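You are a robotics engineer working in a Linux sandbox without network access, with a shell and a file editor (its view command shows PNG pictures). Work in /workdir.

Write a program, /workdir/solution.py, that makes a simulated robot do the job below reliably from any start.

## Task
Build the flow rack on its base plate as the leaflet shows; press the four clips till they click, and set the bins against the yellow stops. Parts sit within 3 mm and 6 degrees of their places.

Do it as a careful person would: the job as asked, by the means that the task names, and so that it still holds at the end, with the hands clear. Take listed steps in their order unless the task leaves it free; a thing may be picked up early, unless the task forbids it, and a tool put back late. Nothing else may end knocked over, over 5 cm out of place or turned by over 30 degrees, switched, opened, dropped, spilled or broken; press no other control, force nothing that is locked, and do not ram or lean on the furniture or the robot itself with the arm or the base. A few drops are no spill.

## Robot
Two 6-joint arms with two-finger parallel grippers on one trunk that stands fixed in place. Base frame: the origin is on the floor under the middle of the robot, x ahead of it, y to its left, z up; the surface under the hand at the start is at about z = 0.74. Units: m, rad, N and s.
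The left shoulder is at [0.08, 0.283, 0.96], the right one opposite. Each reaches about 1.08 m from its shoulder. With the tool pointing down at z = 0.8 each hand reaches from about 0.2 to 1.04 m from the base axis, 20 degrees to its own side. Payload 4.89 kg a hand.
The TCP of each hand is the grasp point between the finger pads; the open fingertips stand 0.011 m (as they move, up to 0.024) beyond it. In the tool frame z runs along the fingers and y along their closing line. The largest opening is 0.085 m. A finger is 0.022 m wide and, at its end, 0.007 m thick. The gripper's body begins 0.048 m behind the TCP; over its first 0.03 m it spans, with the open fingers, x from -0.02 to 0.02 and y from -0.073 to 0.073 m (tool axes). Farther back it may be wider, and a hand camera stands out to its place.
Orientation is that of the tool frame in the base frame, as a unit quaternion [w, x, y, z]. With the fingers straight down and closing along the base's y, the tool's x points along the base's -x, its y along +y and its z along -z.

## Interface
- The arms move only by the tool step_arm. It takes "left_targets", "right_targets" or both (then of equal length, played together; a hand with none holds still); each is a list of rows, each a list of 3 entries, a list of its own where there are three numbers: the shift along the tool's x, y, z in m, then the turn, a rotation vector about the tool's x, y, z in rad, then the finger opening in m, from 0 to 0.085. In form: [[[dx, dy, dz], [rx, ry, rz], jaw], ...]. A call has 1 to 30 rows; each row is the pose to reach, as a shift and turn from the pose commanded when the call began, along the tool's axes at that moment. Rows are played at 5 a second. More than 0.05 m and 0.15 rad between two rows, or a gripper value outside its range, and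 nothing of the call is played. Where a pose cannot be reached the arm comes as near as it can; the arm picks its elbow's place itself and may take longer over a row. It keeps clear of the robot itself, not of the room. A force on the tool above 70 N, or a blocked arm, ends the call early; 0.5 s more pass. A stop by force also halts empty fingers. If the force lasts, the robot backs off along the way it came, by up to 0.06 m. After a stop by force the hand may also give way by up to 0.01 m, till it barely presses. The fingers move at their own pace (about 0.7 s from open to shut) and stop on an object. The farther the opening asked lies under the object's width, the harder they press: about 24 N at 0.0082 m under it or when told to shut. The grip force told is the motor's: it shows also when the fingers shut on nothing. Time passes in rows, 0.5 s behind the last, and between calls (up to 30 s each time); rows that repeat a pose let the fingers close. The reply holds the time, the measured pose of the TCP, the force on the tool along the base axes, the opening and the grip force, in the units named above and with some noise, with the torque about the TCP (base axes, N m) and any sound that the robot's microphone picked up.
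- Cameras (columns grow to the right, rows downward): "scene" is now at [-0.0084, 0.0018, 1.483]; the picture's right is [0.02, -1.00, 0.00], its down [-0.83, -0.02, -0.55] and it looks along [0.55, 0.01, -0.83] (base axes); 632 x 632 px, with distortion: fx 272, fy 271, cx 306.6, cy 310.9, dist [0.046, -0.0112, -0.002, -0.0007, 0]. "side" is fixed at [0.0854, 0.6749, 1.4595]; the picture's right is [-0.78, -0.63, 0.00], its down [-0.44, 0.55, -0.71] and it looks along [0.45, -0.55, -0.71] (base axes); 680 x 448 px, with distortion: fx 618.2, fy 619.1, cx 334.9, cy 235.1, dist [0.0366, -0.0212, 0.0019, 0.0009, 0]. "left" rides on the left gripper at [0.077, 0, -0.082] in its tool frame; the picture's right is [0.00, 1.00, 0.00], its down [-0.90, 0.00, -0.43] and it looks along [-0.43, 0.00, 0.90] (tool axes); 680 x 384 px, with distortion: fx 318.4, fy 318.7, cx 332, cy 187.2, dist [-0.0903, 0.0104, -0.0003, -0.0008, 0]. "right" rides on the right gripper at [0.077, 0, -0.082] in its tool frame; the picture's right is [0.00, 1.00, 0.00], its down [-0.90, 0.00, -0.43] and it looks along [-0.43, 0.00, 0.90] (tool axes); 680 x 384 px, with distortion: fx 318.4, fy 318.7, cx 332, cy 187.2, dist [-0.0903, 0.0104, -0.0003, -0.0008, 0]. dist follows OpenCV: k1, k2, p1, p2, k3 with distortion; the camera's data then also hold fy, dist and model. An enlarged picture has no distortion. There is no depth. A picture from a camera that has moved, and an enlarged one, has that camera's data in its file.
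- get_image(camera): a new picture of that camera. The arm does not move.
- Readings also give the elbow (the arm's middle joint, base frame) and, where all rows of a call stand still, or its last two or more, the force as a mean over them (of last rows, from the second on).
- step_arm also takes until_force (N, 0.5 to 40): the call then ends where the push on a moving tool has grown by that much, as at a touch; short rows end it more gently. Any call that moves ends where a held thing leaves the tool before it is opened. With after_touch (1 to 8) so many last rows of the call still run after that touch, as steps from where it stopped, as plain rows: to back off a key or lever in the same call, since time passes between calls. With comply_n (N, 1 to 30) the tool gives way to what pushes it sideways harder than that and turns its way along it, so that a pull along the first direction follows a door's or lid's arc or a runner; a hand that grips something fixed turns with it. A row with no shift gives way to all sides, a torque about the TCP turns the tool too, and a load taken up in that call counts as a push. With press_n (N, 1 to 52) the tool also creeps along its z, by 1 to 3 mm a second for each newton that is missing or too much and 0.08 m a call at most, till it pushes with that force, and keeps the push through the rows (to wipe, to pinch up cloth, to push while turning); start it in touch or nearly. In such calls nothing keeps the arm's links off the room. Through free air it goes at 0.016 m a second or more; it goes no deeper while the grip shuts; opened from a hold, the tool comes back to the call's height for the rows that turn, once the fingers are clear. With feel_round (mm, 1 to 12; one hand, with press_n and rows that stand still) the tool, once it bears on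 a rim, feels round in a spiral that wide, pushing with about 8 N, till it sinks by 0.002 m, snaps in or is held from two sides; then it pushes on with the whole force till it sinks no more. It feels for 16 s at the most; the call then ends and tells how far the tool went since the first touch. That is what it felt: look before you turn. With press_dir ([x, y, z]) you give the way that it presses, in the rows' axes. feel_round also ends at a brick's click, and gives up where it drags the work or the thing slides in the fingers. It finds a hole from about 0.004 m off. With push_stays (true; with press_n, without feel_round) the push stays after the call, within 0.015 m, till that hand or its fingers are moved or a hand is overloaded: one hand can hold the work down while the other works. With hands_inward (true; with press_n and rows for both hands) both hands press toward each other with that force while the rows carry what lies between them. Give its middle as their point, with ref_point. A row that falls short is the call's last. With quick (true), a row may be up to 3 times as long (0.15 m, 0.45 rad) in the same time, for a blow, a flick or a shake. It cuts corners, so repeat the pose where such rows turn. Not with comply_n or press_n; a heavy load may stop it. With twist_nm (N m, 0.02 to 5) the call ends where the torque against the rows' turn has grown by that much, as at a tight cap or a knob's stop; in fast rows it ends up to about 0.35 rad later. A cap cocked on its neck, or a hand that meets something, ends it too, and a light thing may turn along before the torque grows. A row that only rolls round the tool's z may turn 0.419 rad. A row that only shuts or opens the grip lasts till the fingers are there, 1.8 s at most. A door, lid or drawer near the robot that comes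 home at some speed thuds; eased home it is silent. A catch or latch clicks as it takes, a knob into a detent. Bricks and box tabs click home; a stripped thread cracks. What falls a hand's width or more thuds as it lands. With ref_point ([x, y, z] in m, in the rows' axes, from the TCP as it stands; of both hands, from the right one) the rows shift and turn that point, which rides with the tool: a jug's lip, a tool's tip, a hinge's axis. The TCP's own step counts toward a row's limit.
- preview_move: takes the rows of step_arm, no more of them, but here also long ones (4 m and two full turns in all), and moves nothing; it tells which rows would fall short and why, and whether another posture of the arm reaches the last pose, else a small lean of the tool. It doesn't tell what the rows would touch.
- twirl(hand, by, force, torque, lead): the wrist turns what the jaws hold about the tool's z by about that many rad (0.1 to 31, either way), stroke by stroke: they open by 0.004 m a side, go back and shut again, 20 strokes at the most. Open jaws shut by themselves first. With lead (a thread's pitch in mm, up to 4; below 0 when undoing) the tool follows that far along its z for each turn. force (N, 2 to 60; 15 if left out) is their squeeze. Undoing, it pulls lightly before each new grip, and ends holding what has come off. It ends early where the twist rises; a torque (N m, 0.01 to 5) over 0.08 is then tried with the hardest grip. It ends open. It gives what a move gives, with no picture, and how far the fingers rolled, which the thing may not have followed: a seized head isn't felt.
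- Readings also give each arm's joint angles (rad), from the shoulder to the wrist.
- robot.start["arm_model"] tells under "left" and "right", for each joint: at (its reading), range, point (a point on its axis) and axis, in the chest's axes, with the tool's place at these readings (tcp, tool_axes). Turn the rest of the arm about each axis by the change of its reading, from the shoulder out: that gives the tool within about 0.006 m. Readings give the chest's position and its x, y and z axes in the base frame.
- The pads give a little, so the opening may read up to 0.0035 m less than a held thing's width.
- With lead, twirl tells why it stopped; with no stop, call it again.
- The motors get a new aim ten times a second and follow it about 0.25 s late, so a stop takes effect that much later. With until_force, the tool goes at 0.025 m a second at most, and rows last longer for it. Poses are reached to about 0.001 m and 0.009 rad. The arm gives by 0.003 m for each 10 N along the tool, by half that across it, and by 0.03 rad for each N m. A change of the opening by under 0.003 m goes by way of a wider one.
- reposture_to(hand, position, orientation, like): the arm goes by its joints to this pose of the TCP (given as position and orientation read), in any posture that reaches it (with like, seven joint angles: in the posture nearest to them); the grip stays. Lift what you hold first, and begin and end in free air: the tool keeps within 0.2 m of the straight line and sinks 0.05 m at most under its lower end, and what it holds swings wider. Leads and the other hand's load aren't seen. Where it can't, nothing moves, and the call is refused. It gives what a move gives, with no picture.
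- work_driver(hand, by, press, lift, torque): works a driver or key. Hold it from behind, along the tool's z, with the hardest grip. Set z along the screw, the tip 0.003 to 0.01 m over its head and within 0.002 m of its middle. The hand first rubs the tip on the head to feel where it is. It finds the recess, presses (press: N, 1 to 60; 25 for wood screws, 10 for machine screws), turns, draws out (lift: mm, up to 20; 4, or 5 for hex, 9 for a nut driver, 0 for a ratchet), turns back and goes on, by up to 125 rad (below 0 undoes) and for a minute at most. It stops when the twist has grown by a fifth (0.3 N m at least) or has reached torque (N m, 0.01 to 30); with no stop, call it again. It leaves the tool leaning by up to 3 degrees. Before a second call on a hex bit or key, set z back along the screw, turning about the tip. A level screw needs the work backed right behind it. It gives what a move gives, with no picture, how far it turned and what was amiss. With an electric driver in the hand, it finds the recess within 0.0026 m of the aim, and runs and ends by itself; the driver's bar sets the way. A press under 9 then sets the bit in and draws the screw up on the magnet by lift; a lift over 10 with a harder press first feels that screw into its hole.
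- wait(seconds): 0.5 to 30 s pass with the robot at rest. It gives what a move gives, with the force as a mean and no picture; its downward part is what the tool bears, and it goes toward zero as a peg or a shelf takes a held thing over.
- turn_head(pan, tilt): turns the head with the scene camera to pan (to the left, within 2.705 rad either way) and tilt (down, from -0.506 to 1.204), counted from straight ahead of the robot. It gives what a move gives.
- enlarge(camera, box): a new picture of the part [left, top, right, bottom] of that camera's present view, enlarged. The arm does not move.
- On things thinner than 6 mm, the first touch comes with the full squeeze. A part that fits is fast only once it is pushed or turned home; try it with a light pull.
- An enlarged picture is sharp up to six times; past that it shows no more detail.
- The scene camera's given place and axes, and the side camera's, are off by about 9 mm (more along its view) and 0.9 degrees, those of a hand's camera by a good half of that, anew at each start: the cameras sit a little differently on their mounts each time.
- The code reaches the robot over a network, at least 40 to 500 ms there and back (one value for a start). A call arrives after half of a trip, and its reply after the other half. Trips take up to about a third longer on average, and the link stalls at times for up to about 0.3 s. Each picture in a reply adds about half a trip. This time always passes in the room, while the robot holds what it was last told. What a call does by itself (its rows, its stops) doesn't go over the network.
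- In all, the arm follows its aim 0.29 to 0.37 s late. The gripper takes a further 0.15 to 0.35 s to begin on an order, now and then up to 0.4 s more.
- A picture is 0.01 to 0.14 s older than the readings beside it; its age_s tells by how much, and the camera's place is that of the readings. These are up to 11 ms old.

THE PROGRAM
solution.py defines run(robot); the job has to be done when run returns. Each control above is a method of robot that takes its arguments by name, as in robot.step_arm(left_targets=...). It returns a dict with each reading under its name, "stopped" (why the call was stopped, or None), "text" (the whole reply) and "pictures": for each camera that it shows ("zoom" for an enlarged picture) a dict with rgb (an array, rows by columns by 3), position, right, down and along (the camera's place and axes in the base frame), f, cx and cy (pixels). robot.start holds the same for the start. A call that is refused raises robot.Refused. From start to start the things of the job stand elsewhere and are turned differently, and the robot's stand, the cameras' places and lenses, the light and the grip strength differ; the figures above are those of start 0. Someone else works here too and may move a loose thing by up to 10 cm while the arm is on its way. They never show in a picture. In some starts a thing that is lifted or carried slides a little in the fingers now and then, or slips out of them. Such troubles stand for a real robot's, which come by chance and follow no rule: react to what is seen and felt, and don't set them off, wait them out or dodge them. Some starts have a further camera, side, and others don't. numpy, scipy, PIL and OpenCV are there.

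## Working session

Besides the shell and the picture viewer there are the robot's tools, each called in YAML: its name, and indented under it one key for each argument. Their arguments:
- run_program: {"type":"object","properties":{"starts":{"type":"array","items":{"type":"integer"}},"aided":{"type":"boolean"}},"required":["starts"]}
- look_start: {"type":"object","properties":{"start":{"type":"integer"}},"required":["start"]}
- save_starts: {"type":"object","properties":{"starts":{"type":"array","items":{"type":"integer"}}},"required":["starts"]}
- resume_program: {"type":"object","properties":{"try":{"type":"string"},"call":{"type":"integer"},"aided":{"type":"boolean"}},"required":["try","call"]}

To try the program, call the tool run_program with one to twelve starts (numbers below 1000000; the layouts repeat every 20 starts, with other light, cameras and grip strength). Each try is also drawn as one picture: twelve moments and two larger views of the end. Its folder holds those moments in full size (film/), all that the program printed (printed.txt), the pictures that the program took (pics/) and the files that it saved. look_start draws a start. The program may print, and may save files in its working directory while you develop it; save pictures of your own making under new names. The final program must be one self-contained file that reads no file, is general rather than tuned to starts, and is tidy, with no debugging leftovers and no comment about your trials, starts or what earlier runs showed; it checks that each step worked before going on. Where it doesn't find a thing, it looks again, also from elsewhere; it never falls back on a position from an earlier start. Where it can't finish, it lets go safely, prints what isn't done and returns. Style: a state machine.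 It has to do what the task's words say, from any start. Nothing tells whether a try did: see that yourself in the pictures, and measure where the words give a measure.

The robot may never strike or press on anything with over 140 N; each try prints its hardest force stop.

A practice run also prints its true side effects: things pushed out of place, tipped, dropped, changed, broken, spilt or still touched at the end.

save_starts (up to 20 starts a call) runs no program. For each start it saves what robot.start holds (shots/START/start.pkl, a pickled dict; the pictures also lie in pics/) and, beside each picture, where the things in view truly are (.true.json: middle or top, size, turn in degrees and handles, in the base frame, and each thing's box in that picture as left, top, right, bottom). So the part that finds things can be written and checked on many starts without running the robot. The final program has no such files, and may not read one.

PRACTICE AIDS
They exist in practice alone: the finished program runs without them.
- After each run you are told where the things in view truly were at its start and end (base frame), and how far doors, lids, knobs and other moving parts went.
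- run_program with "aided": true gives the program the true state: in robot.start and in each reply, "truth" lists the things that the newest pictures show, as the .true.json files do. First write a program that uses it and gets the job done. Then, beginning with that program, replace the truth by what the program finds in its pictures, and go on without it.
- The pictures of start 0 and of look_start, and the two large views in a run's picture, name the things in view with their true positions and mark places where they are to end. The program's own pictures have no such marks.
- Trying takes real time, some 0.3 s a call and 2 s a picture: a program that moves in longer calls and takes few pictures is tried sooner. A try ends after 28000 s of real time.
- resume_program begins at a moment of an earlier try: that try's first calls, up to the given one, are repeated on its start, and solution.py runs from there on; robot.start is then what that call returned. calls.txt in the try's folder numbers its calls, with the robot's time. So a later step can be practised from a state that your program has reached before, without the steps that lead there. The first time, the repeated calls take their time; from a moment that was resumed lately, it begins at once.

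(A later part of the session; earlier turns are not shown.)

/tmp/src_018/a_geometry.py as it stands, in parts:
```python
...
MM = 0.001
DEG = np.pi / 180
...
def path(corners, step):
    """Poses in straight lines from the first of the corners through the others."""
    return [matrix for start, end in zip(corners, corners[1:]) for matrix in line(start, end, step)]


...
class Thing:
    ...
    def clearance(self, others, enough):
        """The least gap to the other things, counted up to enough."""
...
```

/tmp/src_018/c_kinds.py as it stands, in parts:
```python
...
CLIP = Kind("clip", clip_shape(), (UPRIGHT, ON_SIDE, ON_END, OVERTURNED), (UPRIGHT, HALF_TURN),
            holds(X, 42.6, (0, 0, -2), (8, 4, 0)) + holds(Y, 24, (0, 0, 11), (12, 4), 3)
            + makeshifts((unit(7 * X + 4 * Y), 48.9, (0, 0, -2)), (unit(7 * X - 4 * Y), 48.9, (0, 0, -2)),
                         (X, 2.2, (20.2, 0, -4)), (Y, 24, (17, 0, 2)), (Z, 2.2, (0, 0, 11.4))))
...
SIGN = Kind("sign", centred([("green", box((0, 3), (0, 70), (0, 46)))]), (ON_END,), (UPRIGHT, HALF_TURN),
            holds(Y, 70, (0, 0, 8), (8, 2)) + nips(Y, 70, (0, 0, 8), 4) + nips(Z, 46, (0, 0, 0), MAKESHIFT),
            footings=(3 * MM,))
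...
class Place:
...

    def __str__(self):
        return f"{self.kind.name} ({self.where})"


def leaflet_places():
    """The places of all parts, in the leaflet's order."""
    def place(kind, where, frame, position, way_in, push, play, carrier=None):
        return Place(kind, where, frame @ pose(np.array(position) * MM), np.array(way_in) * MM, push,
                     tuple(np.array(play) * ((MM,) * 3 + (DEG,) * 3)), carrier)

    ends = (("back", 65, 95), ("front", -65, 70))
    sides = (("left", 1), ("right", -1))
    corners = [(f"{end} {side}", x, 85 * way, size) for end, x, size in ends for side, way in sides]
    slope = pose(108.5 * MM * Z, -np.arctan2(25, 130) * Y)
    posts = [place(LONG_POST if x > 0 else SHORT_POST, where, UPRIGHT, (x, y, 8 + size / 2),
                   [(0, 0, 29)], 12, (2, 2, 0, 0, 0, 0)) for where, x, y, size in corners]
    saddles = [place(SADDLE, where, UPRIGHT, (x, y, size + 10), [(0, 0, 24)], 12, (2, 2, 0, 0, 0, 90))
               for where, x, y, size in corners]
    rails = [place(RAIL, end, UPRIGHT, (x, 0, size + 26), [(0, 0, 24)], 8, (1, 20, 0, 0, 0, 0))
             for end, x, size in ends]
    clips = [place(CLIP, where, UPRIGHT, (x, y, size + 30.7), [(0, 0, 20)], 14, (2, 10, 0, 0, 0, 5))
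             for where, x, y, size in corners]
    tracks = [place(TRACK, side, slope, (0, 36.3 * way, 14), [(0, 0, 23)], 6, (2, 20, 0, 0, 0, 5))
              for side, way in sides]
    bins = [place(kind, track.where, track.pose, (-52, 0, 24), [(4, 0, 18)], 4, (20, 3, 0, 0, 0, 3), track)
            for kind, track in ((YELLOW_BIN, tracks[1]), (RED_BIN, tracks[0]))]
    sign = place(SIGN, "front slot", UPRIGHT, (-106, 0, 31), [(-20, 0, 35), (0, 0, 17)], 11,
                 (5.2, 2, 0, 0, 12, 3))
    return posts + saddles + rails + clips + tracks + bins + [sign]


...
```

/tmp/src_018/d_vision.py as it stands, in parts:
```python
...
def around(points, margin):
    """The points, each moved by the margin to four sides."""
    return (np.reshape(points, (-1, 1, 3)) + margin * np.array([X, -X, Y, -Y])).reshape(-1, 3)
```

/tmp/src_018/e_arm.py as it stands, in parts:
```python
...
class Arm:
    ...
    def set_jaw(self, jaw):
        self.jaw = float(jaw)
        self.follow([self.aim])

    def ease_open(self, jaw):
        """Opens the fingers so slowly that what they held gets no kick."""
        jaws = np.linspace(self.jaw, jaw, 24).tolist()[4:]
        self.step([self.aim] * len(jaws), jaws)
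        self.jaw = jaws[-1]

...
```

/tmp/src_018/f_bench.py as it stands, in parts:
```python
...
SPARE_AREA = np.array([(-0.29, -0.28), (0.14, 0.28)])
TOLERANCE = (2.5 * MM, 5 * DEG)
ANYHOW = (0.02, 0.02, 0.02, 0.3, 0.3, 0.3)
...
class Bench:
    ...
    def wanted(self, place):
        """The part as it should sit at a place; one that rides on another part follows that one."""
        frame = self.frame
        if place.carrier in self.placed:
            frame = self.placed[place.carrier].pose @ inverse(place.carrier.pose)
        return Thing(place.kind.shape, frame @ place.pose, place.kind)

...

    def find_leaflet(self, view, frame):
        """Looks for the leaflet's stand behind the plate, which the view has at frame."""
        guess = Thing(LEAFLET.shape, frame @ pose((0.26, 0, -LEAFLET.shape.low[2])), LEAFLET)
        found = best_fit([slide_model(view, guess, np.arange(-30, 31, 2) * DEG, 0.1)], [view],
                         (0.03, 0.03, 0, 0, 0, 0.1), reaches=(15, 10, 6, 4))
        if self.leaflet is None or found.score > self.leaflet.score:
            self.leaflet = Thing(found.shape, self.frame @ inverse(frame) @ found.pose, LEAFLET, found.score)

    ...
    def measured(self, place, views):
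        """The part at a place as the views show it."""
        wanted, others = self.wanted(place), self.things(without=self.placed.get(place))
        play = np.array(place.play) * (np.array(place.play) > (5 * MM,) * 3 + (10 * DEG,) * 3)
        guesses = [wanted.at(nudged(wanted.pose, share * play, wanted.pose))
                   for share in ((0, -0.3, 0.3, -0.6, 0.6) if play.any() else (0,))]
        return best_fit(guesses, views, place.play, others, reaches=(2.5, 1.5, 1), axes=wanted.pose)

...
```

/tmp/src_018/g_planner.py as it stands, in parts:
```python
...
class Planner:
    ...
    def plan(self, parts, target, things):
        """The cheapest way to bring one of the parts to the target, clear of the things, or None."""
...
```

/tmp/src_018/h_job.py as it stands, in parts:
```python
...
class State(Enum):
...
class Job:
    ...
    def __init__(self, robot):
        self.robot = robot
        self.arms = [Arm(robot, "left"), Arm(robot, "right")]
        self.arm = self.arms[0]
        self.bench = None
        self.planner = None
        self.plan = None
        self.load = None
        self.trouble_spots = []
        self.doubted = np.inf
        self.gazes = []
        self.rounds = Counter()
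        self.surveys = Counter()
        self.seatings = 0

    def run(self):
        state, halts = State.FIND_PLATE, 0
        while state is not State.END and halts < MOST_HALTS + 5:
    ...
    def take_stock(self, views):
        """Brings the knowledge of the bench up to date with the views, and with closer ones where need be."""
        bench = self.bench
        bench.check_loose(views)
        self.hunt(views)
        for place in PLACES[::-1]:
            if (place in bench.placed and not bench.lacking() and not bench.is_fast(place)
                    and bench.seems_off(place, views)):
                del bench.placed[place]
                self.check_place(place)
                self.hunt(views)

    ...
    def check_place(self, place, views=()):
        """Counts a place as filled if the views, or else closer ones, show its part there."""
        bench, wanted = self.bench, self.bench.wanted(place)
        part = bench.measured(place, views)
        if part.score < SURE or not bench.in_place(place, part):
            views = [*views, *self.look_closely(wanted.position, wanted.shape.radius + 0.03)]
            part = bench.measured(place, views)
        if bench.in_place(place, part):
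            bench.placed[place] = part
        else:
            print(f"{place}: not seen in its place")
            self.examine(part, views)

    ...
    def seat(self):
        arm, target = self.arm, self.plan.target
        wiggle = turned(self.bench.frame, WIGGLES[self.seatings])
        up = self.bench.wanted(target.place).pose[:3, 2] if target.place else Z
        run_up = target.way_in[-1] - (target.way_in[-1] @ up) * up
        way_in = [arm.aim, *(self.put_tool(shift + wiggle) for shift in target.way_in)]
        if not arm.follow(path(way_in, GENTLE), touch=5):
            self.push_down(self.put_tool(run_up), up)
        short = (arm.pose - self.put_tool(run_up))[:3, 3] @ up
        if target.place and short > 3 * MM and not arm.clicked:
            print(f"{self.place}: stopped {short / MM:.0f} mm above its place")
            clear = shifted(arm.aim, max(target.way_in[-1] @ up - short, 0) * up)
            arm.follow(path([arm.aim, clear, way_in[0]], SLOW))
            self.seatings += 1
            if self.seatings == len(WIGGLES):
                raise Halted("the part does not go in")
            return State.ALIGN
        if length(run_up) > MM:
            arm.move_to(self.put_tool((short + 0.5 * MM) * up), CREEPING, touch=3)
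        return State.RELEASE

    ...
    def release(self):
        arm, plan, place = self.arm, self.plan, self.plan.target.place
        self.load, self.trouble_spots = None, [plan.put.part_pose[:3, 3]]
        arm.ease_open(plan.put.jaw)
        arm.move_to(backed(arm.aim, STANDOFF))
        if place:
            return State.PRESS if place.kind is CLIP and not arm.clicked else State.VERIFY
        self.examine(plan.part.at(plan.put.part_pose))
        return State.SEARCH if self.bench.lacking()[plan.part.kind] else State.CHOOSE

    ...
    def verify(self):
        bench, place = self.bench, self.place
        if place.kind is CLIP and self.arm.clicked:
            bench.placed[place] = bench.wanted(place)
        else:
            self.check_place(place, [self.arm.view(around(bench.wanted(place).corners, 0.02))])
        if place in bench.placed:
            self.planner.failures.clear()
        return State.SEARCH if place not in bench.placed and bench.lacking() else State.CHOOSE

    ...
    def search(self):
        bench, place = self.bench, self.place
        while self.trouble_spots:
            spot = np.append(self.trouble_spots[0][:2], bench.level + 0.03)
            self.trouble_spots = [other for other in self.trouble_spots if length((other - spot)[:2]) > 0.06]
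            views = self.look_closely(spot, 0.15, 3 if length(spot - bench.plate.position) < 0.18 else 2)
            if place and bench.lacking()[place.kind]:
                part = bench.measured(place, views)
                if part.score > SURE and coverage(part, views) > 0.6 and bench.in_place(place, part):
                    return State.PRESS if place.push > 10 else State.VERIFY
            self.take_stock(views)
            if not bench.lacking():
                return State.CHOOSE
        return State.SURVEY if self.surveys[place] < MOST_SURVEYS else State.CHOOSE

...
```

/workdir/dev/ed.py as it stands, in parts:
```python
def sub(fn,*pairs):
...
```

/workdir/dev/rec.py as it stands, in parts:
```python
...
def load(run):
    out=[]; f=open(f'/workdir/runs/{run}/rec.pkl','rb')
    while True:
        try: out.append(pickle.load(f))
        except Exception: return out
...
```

```bash
cd /workdir/dev; cat > /tmp/e.py <<'E'
import sys; sys.path.insert(0,'/workdir/dev')
from ed import sub
sub('c_kinds.py',
 '''    def __str__(self):
        return f"{self.kind.name} ({self.where})"
''','''    def __str__(self):
        return f"{self.kind.name} ({self.where})"

    @property
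    def tight(self):
        """Whether the place keeps its part upright, so that it can be pressed home from above."""
        return self.push > 10
''',
 '36.3 * way','36.5 * way')
sub('f_bench.py','TOLERANCE = (2.5 * MM, 5 * DEG)','TOLERANCE = (2.3 * MM, 5 * DEG)',
 '''    def find_leaflet(self''','''    def neighbours(self, place):
        """The filled places of the same kind that are no more than a finger away from this one."""
        return [other for other, part in self.placed.items()
                if other.kind is place.kind and part.clearance([self.wanted(place)], 0.025) < 0.025]

    def find_leaflet(self''')
sub('h_job.py',
 '''        self.seatings = 0

    def run''','''        self.seatings = 0
        self.felt_home = False

    def run''',
 '''        if target.place and short > 3 * MM and not arm.clicked:
''','''        self.felt_home = arm.clicked or (short < 3 * MM and self.load.kind is not CLIP)
        if target.place and not (self.felt_home or (target.place.tight and short < 6 * MM)):
''',
 '''        arm.ease_open(plan.put.jaw)
''','''        if place and place.kind is SIGN:
            arm.ease_open(plan.put.jaw)
        else:
            arm.set_jaw(plan.put.jaw)
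''',
 'return State.PRESS if place.kind is CLIP and not arm.clicked else State.VERIFY','return State.VERIFY if self.felt_home else State.PRESS',
 '''            self.check_place(place, [self.arm.view(around(bench.wanted(place).corners, 0.02))])
''','''            places = [place, *bench.neighbours(place)]
            view = self.arm.view(around(np.concatenate([bench.wanted(each).corners for each in places]), 0.02))
            for each in places:
                self.check_place(each, [view])
''',
 '''                del bench.placed[place]
''','',
 '''        bench, wanted = self.bench, self.bench.wanted(place)
        part = bench.measured(place, views)
''','''        bench, wanted = self.bench, self.bench.wanted(place)
        bench.placed.pop(place, None)
        part = bench.measured(place, views)
''',
 'State.PRESS if place.push > 10 else','State.PRESS if place.tight else')
E
python3 /tmp/e.py; cat ../src/z_dev.py; sed -n 1,60p fake.py
```

```text
# ------------------------------------------------------------------ DEV ONLY (never in the final file)
import pickle as _pickle, time as _time, traceback as _traceback, copy as _copy

def _pack(reply):
    out = {k: v for k, v in reply.items() if k != 'pictures'}
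    out['pictures'] = {c: {**p, 'rgb': cv2.imencode('.png', p['rgb'], [cv2.IMWRITE_PNG_COMPRESSION, 1])[1]} for c, p in (reply.get('pictures') or {}).items()}
    return out

class _Recorder:
    def __init__(self, robot):
        self._r = robot; self.start = robot.start; self.Refused = robot.Refused
        self.n = 0; self.t = 0.0; self.last = robot.start
        self._f = open('rec.pkl', 'wb'); _pickle.dump(('start', {}, _pack(robot.start)), self._f)
    def __getattr__(self, name):
        def call(**kw):
            self.n += 1
            try:
                reply = getattr(self._r, name)(**kw)
            except self.Refused as e:
                _pickle.dump((name, kw, str(e)), self._f); raise
            self.t = reply.get('t', self.t); self.last = reply
            _pickle.dump((name, kw, _pack(reply)), self._f); self._f.flush()
            return reply
        return call

def _mm(v): return np.round(np.asarray(v) * 1000, 1).tolist()
def _dp(a, b):
    s = inverse(a) @ b
    return f"{_mm(s[:3, 3])} {np.degrees(rotvec_of(s)).round(1).tolist()}"

def _instrument(job, log):
    rob = job.robot
    th = lambda t: t and (t.kind.name, t.pose.copy(), t.score)
    states = []
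    def snap():
        b, p = job.bench, job.plan
        return dict(n=rob.n, side=job.arm.side, tool=job.arm.pose, load=th(job.load), place=job.place and PLACES.index(job.place),
          loose=b and [th(t) for t in b.loose], placed=b and {PLACES.index(q): th(t) for q, t in b.placed.items()}, leaflet=b and th(b.leaflet),
          plan=isinstance(p, Plan) and dict(part=th(p.part), hold=p.hold.pose, width=p.hold.width, pick=p.pick.tool, put=p.put.tool, put_part=p.put.part_pose, to_place=bool(p.target.place)))
    job._states = states
    def wrap(name):
        fn = getattr(job, name)
        def state():
            c0, n0, t0, place, load0, part0 = _time.process_time(), rob.n, rob.t, job.place, job.load, job.plan and job.plan.part
            nxt = None; before = snap()
            try:
                nxt = fn(); return nxt
            except Exception as e:
                nxt = f"!!{type(e).__name__}: {str(e)[:160]}"; raise
            finally:
                states.append((name, before, snap()))
                x = ''; b = job.bench; p = job.plan
                try:
                    if name in ('find_plate', 'calibrate') and b:
                        x = f"plate {_mm(b.frame[:3, 3])} {np.degrees(heading_of(b.frame)):.2f} s{b.plate.score:.2f} " + ' '.join(_dp(np.eye(4), a.mount) for a in job.arms)
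                    if name in ('survey', 'search'):
                        x = f"lack {[(k.name, n) for k, n in b.lacking().items()]} " + (' '.join(f"{t.kind.name[:3]}{t.score:.2f}" for t in b.loose) if name == 'survey' else '')
                    if name == 'choose' and nxt is State.APPROACH:
                        tl = lambda s: int(round(np.degrees(np.arccos(-s.tool[2, 2].clip(-1, 1)))))
                        x = f"{p.arm.side} {p.part.kind.name} at {_mm(p.part.position)} -> {p.target.place or _mm(p.put.part_pose[:3, 3])} h{p.hold.cost} w{p.hold.width * 1000:.0f} tilt {tl(p.pick)}/{tl(p.put)} gap {(p.pick.jaw - p.hold.width) * 500:.1f}/{(p.put.jaw - p.hold.width) * 500:.1f}"
                    if name == 'choose' and nxt is State.SHOVE: x = f"{p.arm.side} {p.part.kind.name} at {_mm(p.part.position)} -> {_mm(p.goal.position)}"
                    if name == 'approach': x = f"s{part0.score:.2f}->{p.part.score:.2f} {_mm(p.part.position - part0.position)}"
                    if name == 'grasp': x = f"w{job.arm.width * 1000:.1f}"
                    if name == 'align' and job.load: x = f"inhand {'SLID ' if job.load is not load0 else ''}{_mm((inverse(job.arm.pose) @ _LAST[0].pose - load0.pose)[:3, 3])} {np.degrees(rotvec_of(inverse(job.arm.pose) @ _LAST[0].pose @ inverse(load0.pose))).round(1).tolist()} s{_LAST[0].score:.2f}"
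                    if name == 'seat' and job.load: x = f"off {_dp(p.put.part_pose, job.arm.pose @ job.load.pose)} F{job.arm.reading('ft_force').round(1).tolist()} click {job.arm.clicked}"
                    if name == 'verify' and place.kind is not CLIP: x = f"s{_LAST[0].score:.2f} {_dp(b.frame @ place.pose, _LAST[0].pose)}"
                    if name == 'inspect': x = ' '.join(f"{t.kind.name[:3]}{t.score:.2f}/{deviation(t, b.frame @ q.pose)[0] * 1000:.1f}" for q, t in b.placed.items())
                except Exception as e:
                    x = f'log error {e!r}'
                log(f"#{n0:<4}{t0:6.0f}+{rob.t - t0:<3.0f} c{_time.process_time() - c0:<4.1f} {name:9}{str(place) + ' ' if name == 'choose' else ''}{'' if isinstance(nxt, State) and nxt.value == State[name.upper()].value + 1 else '>' + getattr(nxt, 'name', str(nxt)) + ' '}{x}")
        setattr(job, name, state)
    plain = job.examine
    def examine(guess, views=()):
        n, n0 = len(job.bench.loose), rob.n; plain(guess, views); t = job.bench.loose[-1] if len(job.bench.loose) > n else _LAST[0]
        log(f"#{n0:<4}  examine {guess.kind.name} s{guess.score:.2f} {'OK' if len(job.bench.loose) > n else 'no'} s{t.score:.2f} {_mm(t.position)} up {turned(inverse(t.pose), Z).round(2).tolist()}")
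    job.examine = examine
    for s in State:
        if s is not State.END: wrap(s.name.lower())

_LAST = [None]
_best_fit = best_fit
def best_fit(*a, **k):
    _LAST[0] = _best_fit(*a, **k); return _LAST[0]

_DROPS = 0.0

def _add_drops(job, log):
    rng = np.random.default_rng(int(job.robot.start['pictures']['scene']['rgb'].sum()))
    chosen = {p for p in PLACES if rng.random() < _DROPS or p.kind is SIGN}
    plain, withdraw = job.carry, job.withdraw
    def carry():
        if job.plan.target.place not in chosen or job.plan.pick.way_in: return plain()
        chosen.discard(job.place); arm = job.arm
        route = job.way_to(job.put_tool(job.plan.target.way_in[0] + HOVER), arm)
        if not route: return plain()
        k = int(rng.integers(5, 19)); tools = (route + [route[-1]] * 25)[:k + 3]
        rows = arm.rows(tools)
        for row in rows[arm.side + '_targets'][k:]: row[2] = min(arm.width + 5 * MM, OPEN)
        arm.reply = job.robot.step_arm(**rows); arm.aim = arm.pose; arm.jaw = rows[arm.side + '_targets'][-1][2]
        arm.follow([arm.aim]); arm.set_jaw(max(job.plan.hold.width - SQUEEZE, 0))
        raise Halted(f'DROP {job.place} row {k}/{len(route)} at {_mm(moved(inverse(job.bench.frame), arm.pose[:3, 3]))}')
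    def skip():
        if job.bench and job.place and PLACES.index(job.place) >= 10 and job.place.kind is not TRACK:
            log(f'GAVE UP {job.place}'); job.let_go()
            w = job.bench.wanted(job.place); job.bench.placed[job.place] = w.at(shifted(w.pose, 5 * Y)); return State.CHOOSE
        return withdraw()
    job.carry, job.withdraw = carry, skip

def run(robot):
    job = Job(_Recorder(robot)); f = open('log.txt', 'w')
    if _DROPS: _add_drops(job, lambda s: print(s, file=f, flush=True))
    _instrument(job, lambda s: print(s, file=f, flush=True))
    try:
        job.run()
    except Exception:
        _traceback.print_exc(file=f); f.flush(); print(_traceback.format_exc()[-700:])
    _pickle.dump(job._states, open('states.pkl', 'wb'))
    if job.bench: np.save('frame.npy', job.bench.frame)
"""dry run of the state machine against a kinematic stand-in with blank pictures; vision is stubbed"""
from layouts import *
import lib,sys
i=int(sys.argv[1])
class Fake:
    class Refused(Exception): pass
    def __init__(s): s.start=pickle.load(open(f'../shots/{i}/start.pkl','rb')); s.r=dict(s.start); s.rows=0
    def step_arm(s,**kw):
        side='left' if 'left_targets' in kw else 'right'; rows=kw[side+'_targets']; assert 1<=len(rows)<=30; s.rows+=len(rows)
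        T=pose(s.r[side+'_position'],Rotation.from_quat(np.roll(s.r[side+'_orientation'],-1)).as_rotvec()); P=[np.eye(4)]+[pose(r[0],r[1]) for r in rows]
        for a,b in zip(P,P[1:]): assert np.less(apart(a,b),(0.05,0.15)).all(),apart(a,b)
        s.deep=max(getattr(s,'deep',-1),moved(inverse(F),np.array([*job.arms[side=='right'].posture(T@np.array(P))[3],(T@np.array(P))[:,:3,3]]))[...,0].max())
        T=T@P[-1]; s.r=dict(s.r); s.r[side+'_position']=T[:3,3]; s.r[side+'_orientation']=np.roll(Rotation.from_matrix(T[:3,:3]).as_quat(),1)
        s.r[side+'_grip_width']=job.plan.hold.width if job.plan and abs(rows[-1][2]-job.plan.hold.width+SQUEEZE)<1e-6 else rows[-1][2]; s.r['stopped']=None; s.r['text']=''; s.r['heard']='snap'; return s.r
    def preview_move(s,**kw): assert len(list(kw.values())[0])<=30; return {'text':''}
r=Fake(); job=Job(r); F,th=layout(i); b=job.bench=Bench(Thing(PLATE.shape,F,PLATE)); b.loose=th
b.leaflet=Thing(LEAFLET.shape,F@pose((.26,0,.134)),LEAFLET); job.planner=Planner(b,job.arms); job.surveys[None]=1
Arm.view=lambda s,p:type('V',(),{'eye':s.pose[:3,3]}); lib.best_fit=lambda g,*a,**k:replace(g[0],score=.9); lib.coverage=lambda *a:0
for p in PLACES[10:13]: b.placed[p]=b.wanted(p).at(shifted(b.wanted(p).pose,-Z))
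job.examine=lambda g,v=():(print(i,'aside',g.kind.name,'for',job.place),b.loose.append(g))
for arm in job.arms:
    raised=shifted(arm.aim,(arm.rest[2,3]-arm.aim[2,3])*Z); arm.follow(line(arm.aim,raised,FAST)+arm.swing(raised,arm.rest))
st=State.CHOOSE;t0=time.time()
while st not in (State.END,State.SHOVE): st=getattr(job,st.name.lower())()
print(st.name,job.place,job.plan.part.kind.name,len(b.placed),r.rows/5,round(time.time()-t0),'deep',r.deep.round(3))
```

```bash
cd /workdir; python3 - <<'E'
import sys; sys.path.insert(0,'/workdir/dev')
from ed import sub
sub('z_dev.py',"    if _DROPS: _add_drops","""    if _DROPS < 0:
        plain = job.release
        job.release = lambda: State.PRESS if (s := plain()) is State.VERIFY and job.place.tight else s
    if _DROPS > 0: _add_drops""")
E
./build.sh dev -1; cd dev; for i in 0 13; do OMP_NUM_THREADS=1 python3 fake.py $i & done; wait
```

```text
2351 solution.py
0 aside rail for saddle (back left)
0 aside clip for clip (front right)
END None sign 19 479.2 14 deep 0.195
END None sign 19 474.2 14 deep 0.29
```

run_program:
  starts: [56,57,59,62]
  aided: true

```text
start 56: the program ran to its end; ended at 2386 s after 1090 calls; force stops 0; side effects: none; picture: runs/022_start56/film.png
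truly, at the start (base frame, m): long cream post middle [0.563, 0.045, 0.787], turned 123.0 degrees; black pipe saddle middle [0.522, 0.079, 0.762], turned -38.0 degrees; long cream post middle [0.73, -0.101, 0.787], turned -151.0 degrees; black pipe saddle middle [0.622, -0.135, 0.762], turned 77.0 degrees; short blue post middle [0.365, 0.133, 0.775], turned -40.0 degrees; black pipe saddle middle [0.507, -0.004, 0.762], turned -31.0 degrees; short blue post middle [0.691, -0.052, 0.775], turned -49.0 degrees; black pipe saddle middle [0.692, -0.184, 0.762], turned -40.0 degrees; grey pipe rail middle [0.612, 0.216, 0.76], turned 45.0 degrees; grey pipe rail middle [0.839, -0.01, 0.76], turned 45.0 degrees; white glide track middle [0.577, 0.273, 0.759], turned -45.0 degrees; small red bin middle [0.456, 0.172, 0.761], turned 31.0 degrees; white glide track middle [0.904, -0.083, 0.759], turned -65.0 degrees; small yellow bin middle [0.809, -0.208, 0.761], turned 61.0 degrees; green sign middle [0.563, -0.059, 0.766], turned -45.0 degrees; steel pipe clip middle [0.611, 0.026, 0.753], turned -42.0 degrees
truly, at the end (base frame, m): long cream post middle [0.718, 0.216, 0.795], turned 142.0 degrees; black pipe saddle middle [0.452, 0.063, 0.762], turned -34.0 degrees; long cream post middle [0.839, 0.096, 0.795], turned -136.0 degrees; black pipe saddle middle [0.622, -0.135, 0.762], turned 77.0 degrees; short blue post middle [0.747, 0.004, 0.783], turned -23.0 degrees; black pipe saddle middle [0.718, 0.216, 0.845], turned -44.0 degrees; short blue post middle [0.627, 0.125, 0.783], turned -31.0 degrees; black pipe saddle middle [0.692, -0.184, 0.762], turned -40.0 degrees; grey pipe rail middle [0.612, 0.216, 0.76], turned 45.0 degrees; grey pipe rail middle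 [0.839, -0.01, 0.76], turned 45.0 degrees; white glide track middle [0.577, 0.273, 0.759], turned -45.0 degrees; small red bin middle [0.456, 0.172, 0.761], turned 31.0 degrees; white glide track middle [0.904, -0.083, 0.759], turned -65.0 degrees; small yellow bin middle [0.809, -0.208, 0.761], turned 61.0 degrees; green sign middle [0.563, -0.059, 0.766], turned -45.0 degrees; steel pipe clip middle [0.611, 0.026, 0.753], turned -42.0 degrees
ove its place
saddle (back left), seat: the part does not go in
saddle (back left), grasp: the fingers closed to 30 mm
saddle (back left): stopped 44 mm above its place
saddle (back left): stopped 44 mm above its place
saddle (back left): stopped 44 mm above its place
saddle (back left): stopped 44 mm above its place
saddle (back left): stopped 44 mm above its place
saddle (back left): stopped 44 mm above its place
saddle (back left), seat: the part does not go in
saddle (back left): stopped 44 mm above its place
saddle (back left): stopped 44 mm above its place
saddle (back left): stopped 44 mm above its place
saddle (back left): stopped 44 mm above its place
saddle (back left): stopped 44 mm above its place
saddle (back left): stopped 44 mm above its place
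saddle (back left), seat: the part does not go in
saddle (back left): stopped 44 mm above its place
saddle (back left): stopped 44 mm above its place
saddle (back left): stopped 44 mm above its place
saddle (back left): stopped 44 mm above its place
saddle (back left): stopped 44 mm above its place
saddle (back left): stopped 44 mm above its place
saddle (back left), seat: the part does not go in
saddle (back left): stopped 44 mm above its place
saddle (back left): stopped 44 mm above its place
saddle (back left): stopped 44 mm above its place
saddle (back left): stopped 44 mm above its place
saddle (back left): stopped 44 mm above its place
saddle (back left): stopped 44 mm above its place
saddle (back left), seat: the part does not go in
saddle (back left): stopped 44 mm above its place
saddle (back left): stopped 44 mm above its place
saddle (back left): stopped 44 mm above its place
saddle (back left): stopped 44 mm above its place
saddle (back left): stopped 44 mm above its place
saddle (back left): stopped 44 mm above its place
saddle (back left), seat: the part does not go in
saddle (back left): stopped 44 mm above its place
saddle (back left): stopped 44 mm above its place
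saddle (back left): stopped 44 mm above its place
saddle (back left): stopped 44 mm above its place
saddle (back left): stopped 44 mm above its place
saddle (back left): stopped 44 mm above its place
saddle (back left), seat: the part does not go in
Not done: saddle (back left), saddle (back right), saddle (front left), saddle (front right), rail (back), rail (front), clip (back left), clip (back right), clip (front left), clip (front right), track (left), track (right), yellow bin (right), red bin (left), sign (front slot).

start 57: the program ran to its end; ended at 2376 s after 1058 calls; force stops 0; side effects: none; picture: runs/022_start57/film.png
truly, at the start (base frame, m): long cream post middle [0.274, -0.108, 0.787], turned 170.0 degrees; black pipe saddle middle [0.262, 0.104, 0.762], turned -179.0 degrees; long cream post middle [0.341, -0.115, 0.787], turned 20.0 degrees; black pipe saddle middle [0.251, -0.275, 0.762], turned -122.0 degrees; short blue post middle [0.386, 0.251, 0.775], turned -13.0 degrees; black pipe saddle middle [0.251, 0.18, 0.762], turned -87.0 degrees; short blue post middle [0.22, -0.044, 0.775], turned -60.0 degrees; black pipe saddle middle [0.225, -0.167, 0.762], turned 116.0 degrees; grey pipe rail middle [0.486, 0.17, 0.76], turned 0.0 degrees; grey pipe rail middle [0.496, -0.029, 0.762], turned 106.0 degrees; white glide track middle [0.515, 0.242, 0.759], turned -91.0 degrees; small red bin middle [0.333, 0.15, 0.761], turned -170.0 degrees; white glide track middle [0.495, -0.24, 0.759], turned -93.0 degrees; small yellow bin middle [0.341, -0.208, 0.761], turned 0.0 degrees; green sign middle [0.256, 0.01, 0.766], turned -90.0 degrees; steel pipe clip middle [0.354, 0.046, 0.753], turned 24.0 degrees
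truly, at the end (base frame, m): long cream post middle [0.561, -0.075, 0.795], turned -168.0 degrees; black pipe saddle middle [0.56, 0.095, 0.845], turned 90.0 degrees; long cream post middle [0.561, 0.095, 0.795], turned 54.0 degrees; black pipe saddle middle [0.251, -0.275, 0.762], turned -122.0 degrees; short blue post middle [0.431, 0.095, 0.783], turned -36.0 degrees; black pipe saddle middle [0.253, 0.182, 0.762], turned -89.0 degrees; short blue post middle [0.431, -0.075, 0.783], turned -61.0 degrees; black pipe saddle middle [0.225, -0.167, 0.762], turned 116.0 degrees; grey pipe rail middle [0.486, 0.17, 0.76], turned 0.0 degrees; grey pipe rail middle [0.496, -0.029, 0.762], turned 106.0 degrees; white glide track middle [0.515, 0.242, 0.759], turned -91.0 degrees; small red bin middle [0.333, 0.15, 0.761], turned -170.0 degrees; white glide track middle [0.495, -0.24, 0.759], turned -93.0 degrees; small yellow bin middle [0.341, -0.208, 0.761], turned 0.0 degrees; green sign middle [0.256, 0.01, 0.766], turned -90.0 degrees; steel pipe clip middle [0.354, 0.046, 0.753], turned 24.0 degrees
mm above its place
saddle (back left): stopped 44 mm above its place
saddle (back left), seat: the part does not go in
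saddle (back left): stopped 44 mm above its place
saddle (back left): stopped 44 mm above its place
saddle (back left): stopped 44 mm above its place
saddle (back left): stopped 44 mm above its place
saddle (back left): stopped 44 mm above its place
saddle (back left): stopped 44 mm above its place
saddle (back left), seat: the part does not go in
saddle (back left): stopped 44 mm above its place
saddle (back left): stopped 44 mm above its place
saddle (back left): stopped 44 mm above its place
saddle (back left): stopped 44 mm above its place
saddle (back left): stopped 44 mm above its place
saddle (back left): stopped 44 mm above its place
saddle (back left), seat: the part does not go in
saddle (back left): stopped 44 mm above its place
saddle (back left): stopped 44 mm above its place
saddle (back left): stopped 44 mm above its place
saddle (back left): stopped 44 mm above its place
saddle (back left): stopped 44 mm above its place
saddle (back left): stopped 44 mm above its place
saddle (back left), seat: the part does not go in
saddle (back left): stopped 45 mm above its place
saddle (back left): stopped 45 mm above its place
saddle (back left): stopped 45 mm above its place
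saddle (back left): stopped 45 mm above its place
saddle (back left): stopped 45 mm above its place
saddle (back left): stopped 45 mm above its place
saddle (back left), seat: the part does not go in
saddle (back left): stopped 44 mm above its place
saddle (back left): stopped 44 mm above its place
saddle (back left): stopped 44 mm above its place
saddle (back left): stopped 44 mm above its place
saddle (back left): stopped 44 mm above its place
saddle (back left): stopped 44 mm above its place
saddle (back left), seat: the part does not go in
saddle (back left): stopped 45 mm above its place
saddle (back left): stopped 44 mm above its place
saddle (back left): stopped 44 mm above its place
saddle (back left): stopped 44 mm above its place
saddle (back left): stopped 44 mm above its place
saddle (back left): stopped 44 mm above its place
saddle (back left), seat: the part does not go in
Not done: saddle (back left), saddle (back right), saddle (front left), saddle (front right), rail (back), rail (front), clip (back left), clip (back right), clip (front left), clip (front right), track (left), track (right), yellow bin (right), red bin (left), sign (front slot).

start 59: the program ran to its end; ended at 2509 s after 1146 calls; force stops 0; side effects: none; picture: runs/022_start59/film.png
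truly, at the start (base frame, m): long cream post middle [0.423, 0.065, 0.787], turned -34.0 degrees; black pipe saddle middle [0.373, -0.031, 0.762], turned -37.0 degrees; long cream post middle [0.592, -0.079, 0.787], turned 61.0 degrees; black pipe saddle middle [0.499, -0.159, 0.762], turned 46.0 degrees; short blue post middle [0.452, 0.004, 0.775], turned -46.0 degrees; black pipe saddle middle [0.33, 0.023, 0.762], turned -55.0 degrees; short blue post middle [0.561, -0.141, 0.775], turned -48.0 degrees; black pipe saddle middle [0.605, -0.254, 0.762], turned -111.0 degrees; grey pipe rail middle [0.506, 0.181, 0.76], turned 45.0 degrees; grey pipe rail middle [0.629, 0.075, 0.762], turned 10.0 degrees; white glide track middle [0.465, 0.274, 0.759], turned -48.0 degrees; small red bin middle [0.357, 0.141, 0.761], turned 43.0 degrees; white glide track middle [0.81, -0.066, 0.759], turned 177.0 degrees; small yellow bin middle [0.648, -0.159, 0.761], turned 57.0 degrees; green sign middle [0.457, -0.095, 0.766], turned -45.0 degrees; steel pipe clip middle [0.492, -0.029, 0.753], turned 120.0 degrees
truly, at the end (base frame, m): long cream post middle [0.732, 0.061, 0.795], turned -22.0 degrees; black pipe saddle middle [0.613, 0.181, 0.845], turned -45.0 degrees; long cream post middle [0.612, 0.181, 0.795], turned 77.0 degrees; black pipe saddle middle [0.499, -0.159, 0.762], turned 46.0 degrees; short blue post middle [0.641, -0.031, 0.783], turned -40.0 degrees; black pipe saddle middle [0.336, 0.024, 0.762], turned -54.0 degrees; short blue post middle [0.52, 0.089, 0.783], turned -29.0 degrees; black pipe saddle middle [0.605, -0.254, 0.762], turned -111.0 degrees; grey pipe rail middle [0.506, 0.181, 0.76], turned 45.0 degrees; grey pipe rail middle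 [0.629, 0.075, 0.762], turned 10.0 degrees; white glide track middle [0.465, 0.274, 0.759], turned -48.0 degrees; small red bin middle [0.357, 0.141, 0.761], turned 43.0 degrees; white glide track middle [0.81, -0.066, 0.759], turned 177.0 degrees; small yellow bin middle [0.648, -0.159, 0.761], turned 57.0 degrees; green sign middle [0.457, -0.095, 0.766], turned -45.0 degrees; steel pipe clip middle [0.492, -0.029, 0.753], turned 120.0 degrees
hing left the tool; the commanded pose is now the measured one
saddle (back left), press: the part's top is -19 mm off
saddle (back left): stopped 45 mm above its place
saddle (back left): stopped 45 mm above its place
saddle (back left): stopped 45 mm above its place
saddle (back left): stopped 44 mm above its place
saddle (back left): stopped 44 mm above its place
saddle (back left): stopped 45 mm above its place
saddle (back left), seat: the part does not go in
saddle (back left): stopped 44 mm above its place
saddle (back left): stopped 44 mm above its place
saddle (back left): stopped 44 mm above its place
saddle (back left): stopped 44 mm above its place
saddle (back left): stopped 44 mm above its place
saddle (back left): stopped 44 mm above its place
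saddle (back left), seat: the part does not go in
saddle (back left): stopped 44 mm above its place
saddle (back left): stopped 44 mm above its place
saddle (back left): stopped 44 mm above its place
saddle (back left): stopped 44 mm above its place
saddle (back left): stopped 44 mm above its place
saddle (back left): stopped 44 mm above its place
saddle (back left), seat: the part does not go in
saddle (back left): stopped 44 mm above its place
saddle (back left): stopped 44 mm above its place
saddle (back left): stopped 44 mm above its place
saddle (back left): stopped 44 mm above its place
saddle (back left): stopped 44 mm above its place
saddle (back left): stopped 44 mm above its place
saddle (back left), seat: the part does not go in
saddle (back left): stopped 44 mm above its place
saddle (back left): stopped 44 mm above its place
saddle (back left): stopped 44 mm above its place
saddle (back left): stopped 44 mm above its place
saddle (back left): stopped 44 mm above its place
saddle (back left): stopped 44 mm above its place
saddle (back left), seat: the part does not go in
saddle (back left): stopped 44 mm above its place
saddle (back left): stopped 44 mm above its place
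saddle (back left): stopped 44 mm above its place
saddle (back left): stopped 44 mm above its place
saddle (back left): stopped 44 mm above its place
saddle (back left): stopped 44 mm above its place
saddle (back left), seat: the part does not go in
Not done: saddle (back left), saddle (back right), saddle (front left), saddle (front right), rail (back), rail (front), clip (back left), clip (back right), clip (front left), clip (front right), track (left), track (right), yellow bin (right), red bin (left), sign (front slot).

start 62: the program ran to its end; ended at 2656 s after 1139 calls; force stops 0; side effects: none; picture: runs/022_start62/film.png
truly, at the start (base frame, m): long cream post middle [0.5, -0.119, 0.787], turned 31.0 degrees; black pipe saddle middle [0.519, 0.036, 0.762], turned 119.0 degrees; long cream post middle [0.403, 0.012, 0.787], turned 44.0 degrees; black pipe saddle middle [0.594, -0.175, 0.762], turned -56.0 degrees; short blue post middle [0.481, 0.076, 0.775], turned -55.0 degrees; black pipe saddle middle [0.344, 0.086, 0.762], turned -43.0 degrees; short blue post middle [0.595, -0.082, 0.775], turned -28.0 degrees; black pipe saddle middle [0.639, -0.223, 0.762], turned 106.0 degrees; grey pipe rail middle [0.542, 0.216, 0.76], turned 45.0 degrees; grey pipe rail middle [0.716, 0.071, 0.762], turned 107.0 degrees; white glide track middle [0.512, 0.309, 0.759], turned -37.0 degrees; small red bin middle [0.389, 0.169, 0.761], turned 42.0 degrees; white glide track middle [0.877, -0.057, 0.759], turned -33.0 degrees; small yellow bin middle [0.691, -0.137, 0.761], turned 75.0 degrees; green sign middle [0.492, -0.059, 0.766], turned -45.0 degrees; steel pipe clip middle [0.483, -0.003, 0.753], turned -135.0 degrees
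truly, at the end (base frame, m): long cream post middle [0.768, 0.096, 0.795], turned 49.0 degrees; black pipe saddle middle [0.519, 0.036, 0.762], turned 119.0 degrees; long cream post middle [0.648, 0.216, 0.795], turned 78.0 degrees; black pipe saddle middle [0.59, -0.173, 0.762], turned -55.0 degrees; short blue post middle [0.676, 0.004, 0.783], turned -68.0 degrees; black pipe saddle middle [0.648, 0.216, 0.845], turned -44.0 degrees; short blue post middle [0.556, 0.124, 0.783], turned -13.0 degrees; black pipe saddle middle [0.639, -0.223, 0.762], turned 106.0 degrees; grey pipe rail middle [0.542, 0.216, 0.76], turned 45.0 degrees; grey pipe rail middle [0.716, 0.071, 0.762], turned 107.0 degrees; white glide track middle [0.512, 0.309, 0.759], turned -37.0 degrees; small red bin middle [0.389, 0.169, 0.761], turned 42.0 degrees; white glide track middle [0.877, -0.057, 0.759], turned -33.0 degrees; small yellow bin middle [0.691, -0.137, 0.761], turned 75.0 degrees; green sign middle [0.492, -0.059, 0.766], turned -45.0 degrees; steel pipe clip middle [0.483, -0.003, 0.753], turned -135.0 degrees
mm above its place
saddle (back left): stopped 45 mm above its place
saddle (back left), seat: the part does not go in
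saddle (back left): stopped 45 mm above its place
saddle (back left): stopped 45 mm above its place
saddle (back left): stopped 45 mm above its place
saddle (back left): stopped 45 mm above its place
saddle (back left): stopped 45 mm above its place
saddle (back left): stopped 45 mm above its place
saddle (back left), seat: the part does not go in
saddle (back left): stopped 44 mm above its place
saddle (back left): stopped 44 mm above its place
saddle (back left): stopped 44 mm above its place
saddle (back left): stopped 44 mm above its place
saddle (back left): stopped 44 mm above its place
saddle (back left): stopped 44 mm above its place
saddle (back left), seat: the part does not go in
saddle (back left): stopped 46 mm above its place
saddle (back left): stopped 46 mm above its place
saddle (back left): stopped 46 mm above its place
saddle (back left): stopped 46 mm above its place
saddle (back left): stopped 46 mm above its place
saddle (back left): stopped 46 mm above its place
saddle (back left), seat: the part does not go in
saddle (back left): stopped 44 mm above its place
saddle (back left): stopped 44 mm above its place
saddle (back left): stopped 44 mm above its place
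saddle (back left): stopped 44 mm above its place
saddle (back left): stopped 44 mm above its place
saddle (back left): stopped 44 mm above its place
saddle (back left), seat: the part does not go in
saddle (back left): stopped 44 mm above its place
saddle (back left): stopped 44 mm above its place
saddle (back left): stopped 44 mm above its place
saddle (back left): stopped 44 mm above its place
saddle (back left): stopped 44 mm above its place
saddle (back left): stopped 44 mm above its place
saddle (back left), seat: the part does not go in
saddle (back left): stopped 44 mm above its place
saddle (back left): stopped 44 mm above its place
saddle (back left): stopped 44 mm above its place
saddle (back left): stopped 44 mm above its place
saddle (back left): stopped 44 mm above its place
saddle (back left): stopped 44 mm above its place
saddle (back left), seat: the part does not go in
Not done: saddle (back left), saddle (back right), saddle (front left), saddle (front right), rail (back), rail (front), clip (back left), clip (back right), clip (front left), clip (front right), track (left), track (right), yellow bin (right), red bin (left), sign (front slot).
```

```bash
cd /workdir; for s in 56 57 59 62; do echo == $s; grep -n " press " runs/022_start$s/log.txt | cut -c1-110; done; n=$(grep -n "top is" runs/022_start57/log.txt | head -1 | cut -d: -f1); sed -n "$((n-3)),$((n+16))p" runs/022_start57/log.txt | sed 's/  */ /g' | cut -c1-200
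```

```text
== 56
11:#74     174+12  c0.0  press    
20:#96     216+12  c0.0  press    
29:#118    256+12  c0.0  press    
38:#140    298+12  c0.0  press    
47:#162    339+14  c0.1  press    >!!Halted: the part's top is -20 mm off 
50:#178    370+18  c0.0  press    >!!Halted: the part's top is -20 mm off 
62:#247    546+14  c0.0  press    >!!Halted: the part's top is -20 mm off 
65:#263    579+17  c0.0  press    >!!Halted: the part's top is -20 mm off 
77:#330    741+13  c0.1  press    >!!Halted: the part's top is -20 mm off 
80:#346    772+14  c0.0  press    >!!Halted: the part's top is -20 mm off 
92:#415    945+14  c0.0  press    >!!Halted: the part's top is -20 mm off 
95:#431    973+18  c0.1  press    >!!Halted: the part's top is -20 mm off 
107:#498   1141+13  c0.0  press    >!!Halted: the part's top is -20 mm off 
110:#514   1172+14  c0.0  press    >!!Halted: the part's top is -20 mm off 
== 57
11:#70     169+13  c0.0  press    
20:#92     214+13  c0.0  press    
29:#114    257+12  c0.0  press    
38:#136    300+12  c0.0  press    
47:#158    343+15  c0.1  press    >!!Halted: the part's top is -19 mm off 
50:#174    375+16  c0.0  press    >!!Halted: the part's top is -19 mm off 
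62:#243    548+15  c0.0  press    >!!Halted: the part's top is -19 mm off 
65:#259    580+16  c0.0  press    >!!Halted: the part's top is -19 mm off 
77:#318    715+15  c0.1  press    >!!Halted: the part's top is -19 mm off 
80:#334    750+16  c0.0  press    >!!Halted: the part's top is -19 mm off 
92:#397    915+14  c0.0  press    >!!Halted: the part's top is -19 mm off 
95:#412    946+17  c0.0  press    >!!Halted: the part's top is -19 mm off 
107:#475   1103+15  c0.0  press    >!!Halted: the part's top is -19 mm off 
110:#491   1139+15  c0.0  press    >!!Halted: the part's top is -19 mm off 
== 59
11:#74     177+12  c0.0  press    
20:#96     220+12  c0.0  press    
29:#118    261+12  c0.0  press    
38:#140    302+12  c0.0  press    
47:#162    344+13  c0.0  press    >!!Halted: the part's top is -20 mm off 
50:#178    373+15  c0.0  press    >!!Halted: the part's top is -20 mm off 
62:#240    522+13  c0.0  press    >!!Halted: the part's top is -20 mm off 
65:#257    556+14  c0.0  press    >!!Halted: the part's top is -20 mm off 
77:#324    717+14  c0.0  press    >!!Halted: the part's top is -20 mm off 
80:#340    749+18  c0.0  press    >!!Halted: the part's top is -20 mm off 
92:#409    927+13  c0.0  press    >!!Halted: the part's top is -20 mm off 
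95:#425    958+15  c0.0  press    >!!Halted: the part's top is -20 mm off 
107:#486   1100+13  c0.0  press    >!!Halted: the part's top is -20 mm off 
110:#502   1129+17  c0.0  press    >!!Halted: the part's top is -20 mm off 
233:#809   1784+14  c0.0  press    >!!Halted: the part's top is -19 mm off 
== 62
11:#73     178+12  c0.0  press    
20:#95     223+12  c0.0  press    
29:#117    265+12  c0.0  press    
38:#139    307+12  c0.1  press    
47:#161    350+13  c0.1  press    >!!Halted: the part's top is -19 mm off 
50:#177    382+17  c0.0  press    >!!Halted: the part's top is -20 mm off 
62:#237    529+13  c0.0  press    >!!Halted: the part's top is -20 mm off 
65:#253    564+15  c0.0  press    >!!Halted: the part's top is -20 mm off 
77:#320    735+14  c0.0  press    >!!Halted: the part's top is -19 mm off 
80:#336    768+17  c0.0  press    >!!Halted: the part's top is -20 mm off 
92:#404    945+14  c0.0  press    >!!Halted: the part's top is -19 mm off 
95:#419    978+17  c0.0  press    >!!Halted: the part's top is -19 mm off 
107:#480   1130+14  c0.1  press    >!!Halted: the part's top is -20 mm off 
110:#496   1161+14  c0.0  press    >!!Halted: the part's top is -20 mm off 
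#153 332+0 c0.5 align inhand [0.9, 0.4, -0.3] [-0.0, -0.5, 0.3] s0.76
#154 332+7 c0.0 seat off [0.4, -0.7, 0.3] [-0.1, 0.2, -0.3] F[-0.4, -0.2, 2.3] click False
#156 339+4 c0.0 release 
#158 343+15 c0.1 press >!!Halted: the part's top is -19 mm off 
#164 358+0 c0.0 recover 
#164 358+17 c0.8 search >PRESS lack [('saddle', 1)] 
#174 375+16 c0.0 press >!!Halted: the part's top is -19 mm off 
#180 390+0 c0.0 recover 
#180 390+0 c0.0 search >SURVEY lack [('saddle', 1)] 
#216 examine saddle s0.74 OK s0.86 [561.6, 95.0, 844.7] up [0.0, 0.01, 1.0]
#180 390+119 c97.1 survey lack [] rai0.92 yel0.83 cli0.82 red0.80 cli0.79 tra0.79 rai0.75 cli0.74 sad0.73 cli0.70 sig0.70 sad0.69 sad0.64 tra0.64 sad0.86
#227 510+0 c0.9 choose saddle (back left) left saddle at [561.6, 95.0, 844.7] -> saddle (back left) h0.0 w43 tilt 0/0 gap 6.0/6.0
#229 510+15 c0.2 approach s0.86->0.78 [0.1, 0.2, 0.0]
#233 525+9 c0.0 grasp w42.2
#236 534+3 c0.1 carry 
#238 536+0 c0.6 align inhand [0.2, 0.3, 0.2] [0.0, -0.9, 0.6] s0.77
#239 536+7 c0.0 seat off [0.5, 0.2, 0.7] [0.0, -0.2, -0.1] F[-0.5, 0.7, 1.7] click False
#241 543+4 c0.0 release 
#243 548+15 c0.0 press >!!Halted: the part's top is -19 mm off 
#249 563+0 c0.0 recover 
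```

```bash
cd /workdir; sed -n "110,118p" runs/022_start57/log.txt | sed 's/  */ /g' | cut -c1-200;  grep "choose   saddle" runs/022_start57/log.txt | sed 's/  */ /g' | cut -c1-150 | head -8; cat src/d_vision.py | sed -n '/^def deviation/,/^def /p'
```

```text
#491 1139+15 c0.0 press >!!Halted: the part's top is -19 mm off 
#497 1154+0 c0.0 recover 
#497 1154+0 c0.0 search >CHOOSE lack [('saddle', 1)] 
#497 1154+0 c1.2 choose saddle (back left) left saddle at [251.6, 180.3, 760.9] -> saddle (back left) h0.0 w43 tilt 0/0 gap 6.0/6.0
#499 1154+5 c0.1 approach s0.69->0.79 [-0.2, -0.3, 0.0]
#502 1159+9 c0.0 grasp w42.5
#505 1168+6 c0.0 carry 
#507 1174+0 c0.6 align inhand [0.2, 0.4, -0.7] [0.0, 0.1, 0.5] s0.79
#508 1174+4 c0.0 seat >ALIGN off [-0.9, 0.4, 43.9] [-0.1, 0.1, -0.3] F[-0.3, 0.7, 0.4] click False
#143 312+0 c1.1 choose saddle (back left) left saddle at [262.4, 103.9, 760.9] -> saddle (back left) h0.0 w43 tilt 0/0 gap 6.0/6.0
#227 510+0 c0.9 choose saddle (back left) left saddle at [561.6, 95.0, 844.7] -> saddle (back left) h0.0 w43 tilt 0/0 gap 6.0/6.0
#303 683+0 c0.8 choose saddle (back left) left saddle at [561.7, 94.8, 844.8] -> saddle (back left) h0.0 w43 tilt 0/0 gap 6.0/6.0
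#382 881+0 c1.1 choose saddle (back left) right saddle at [562.1, 94.4, 844.9] -> saddle (back left) h0.0 w43 tilt 0/0 gap 6.0/6.0
#460 1067+0 c1.1 choose saddle (back left) left saddle at [562.0, 95.1, 844.7] -> saddle (back left) h0.0 w43 tilt 0/0 gap 6.0/6.0
#497 1154+0 c1.2 choose saddle (back left) left saddle at [251.6, 180.3, 760.9] -> saddle (back left) h0.0 w43 tilt 0/0 gap 6.0/6.0
#549 1253+0 c1.0 choose saddle (back left) left saddle at [252.0, 179.2, 760.9] -> saddle (back left) h0.0 w43 tilt 0/0 gap 6.0/6.0
#600 1364+0 c1.0 choose saddle (back left) left saddle at [253.0, 179.1, 760.9] -> saddle (back left) h0.0 w43 tilt 0/0 gap 6.0/6.0
def deviation(thing, wanted):
    """How far a part is from a pose, and by what angle, leaving out turns that make no difference."""
    kind, step = thing.kind, inverse(wanted) @ thing.pose
    if kind.spin_axis is None:
        return length(step[:3, 3]), min(apart(twin, step)[1] for twin in kind.twins)
    return length(step[:3, 3]), np.arcsin(min(length(np.cross(turned(step, kind.spin_axis), kind.spin_axis)), 1))


def distinct(finds, count):
```

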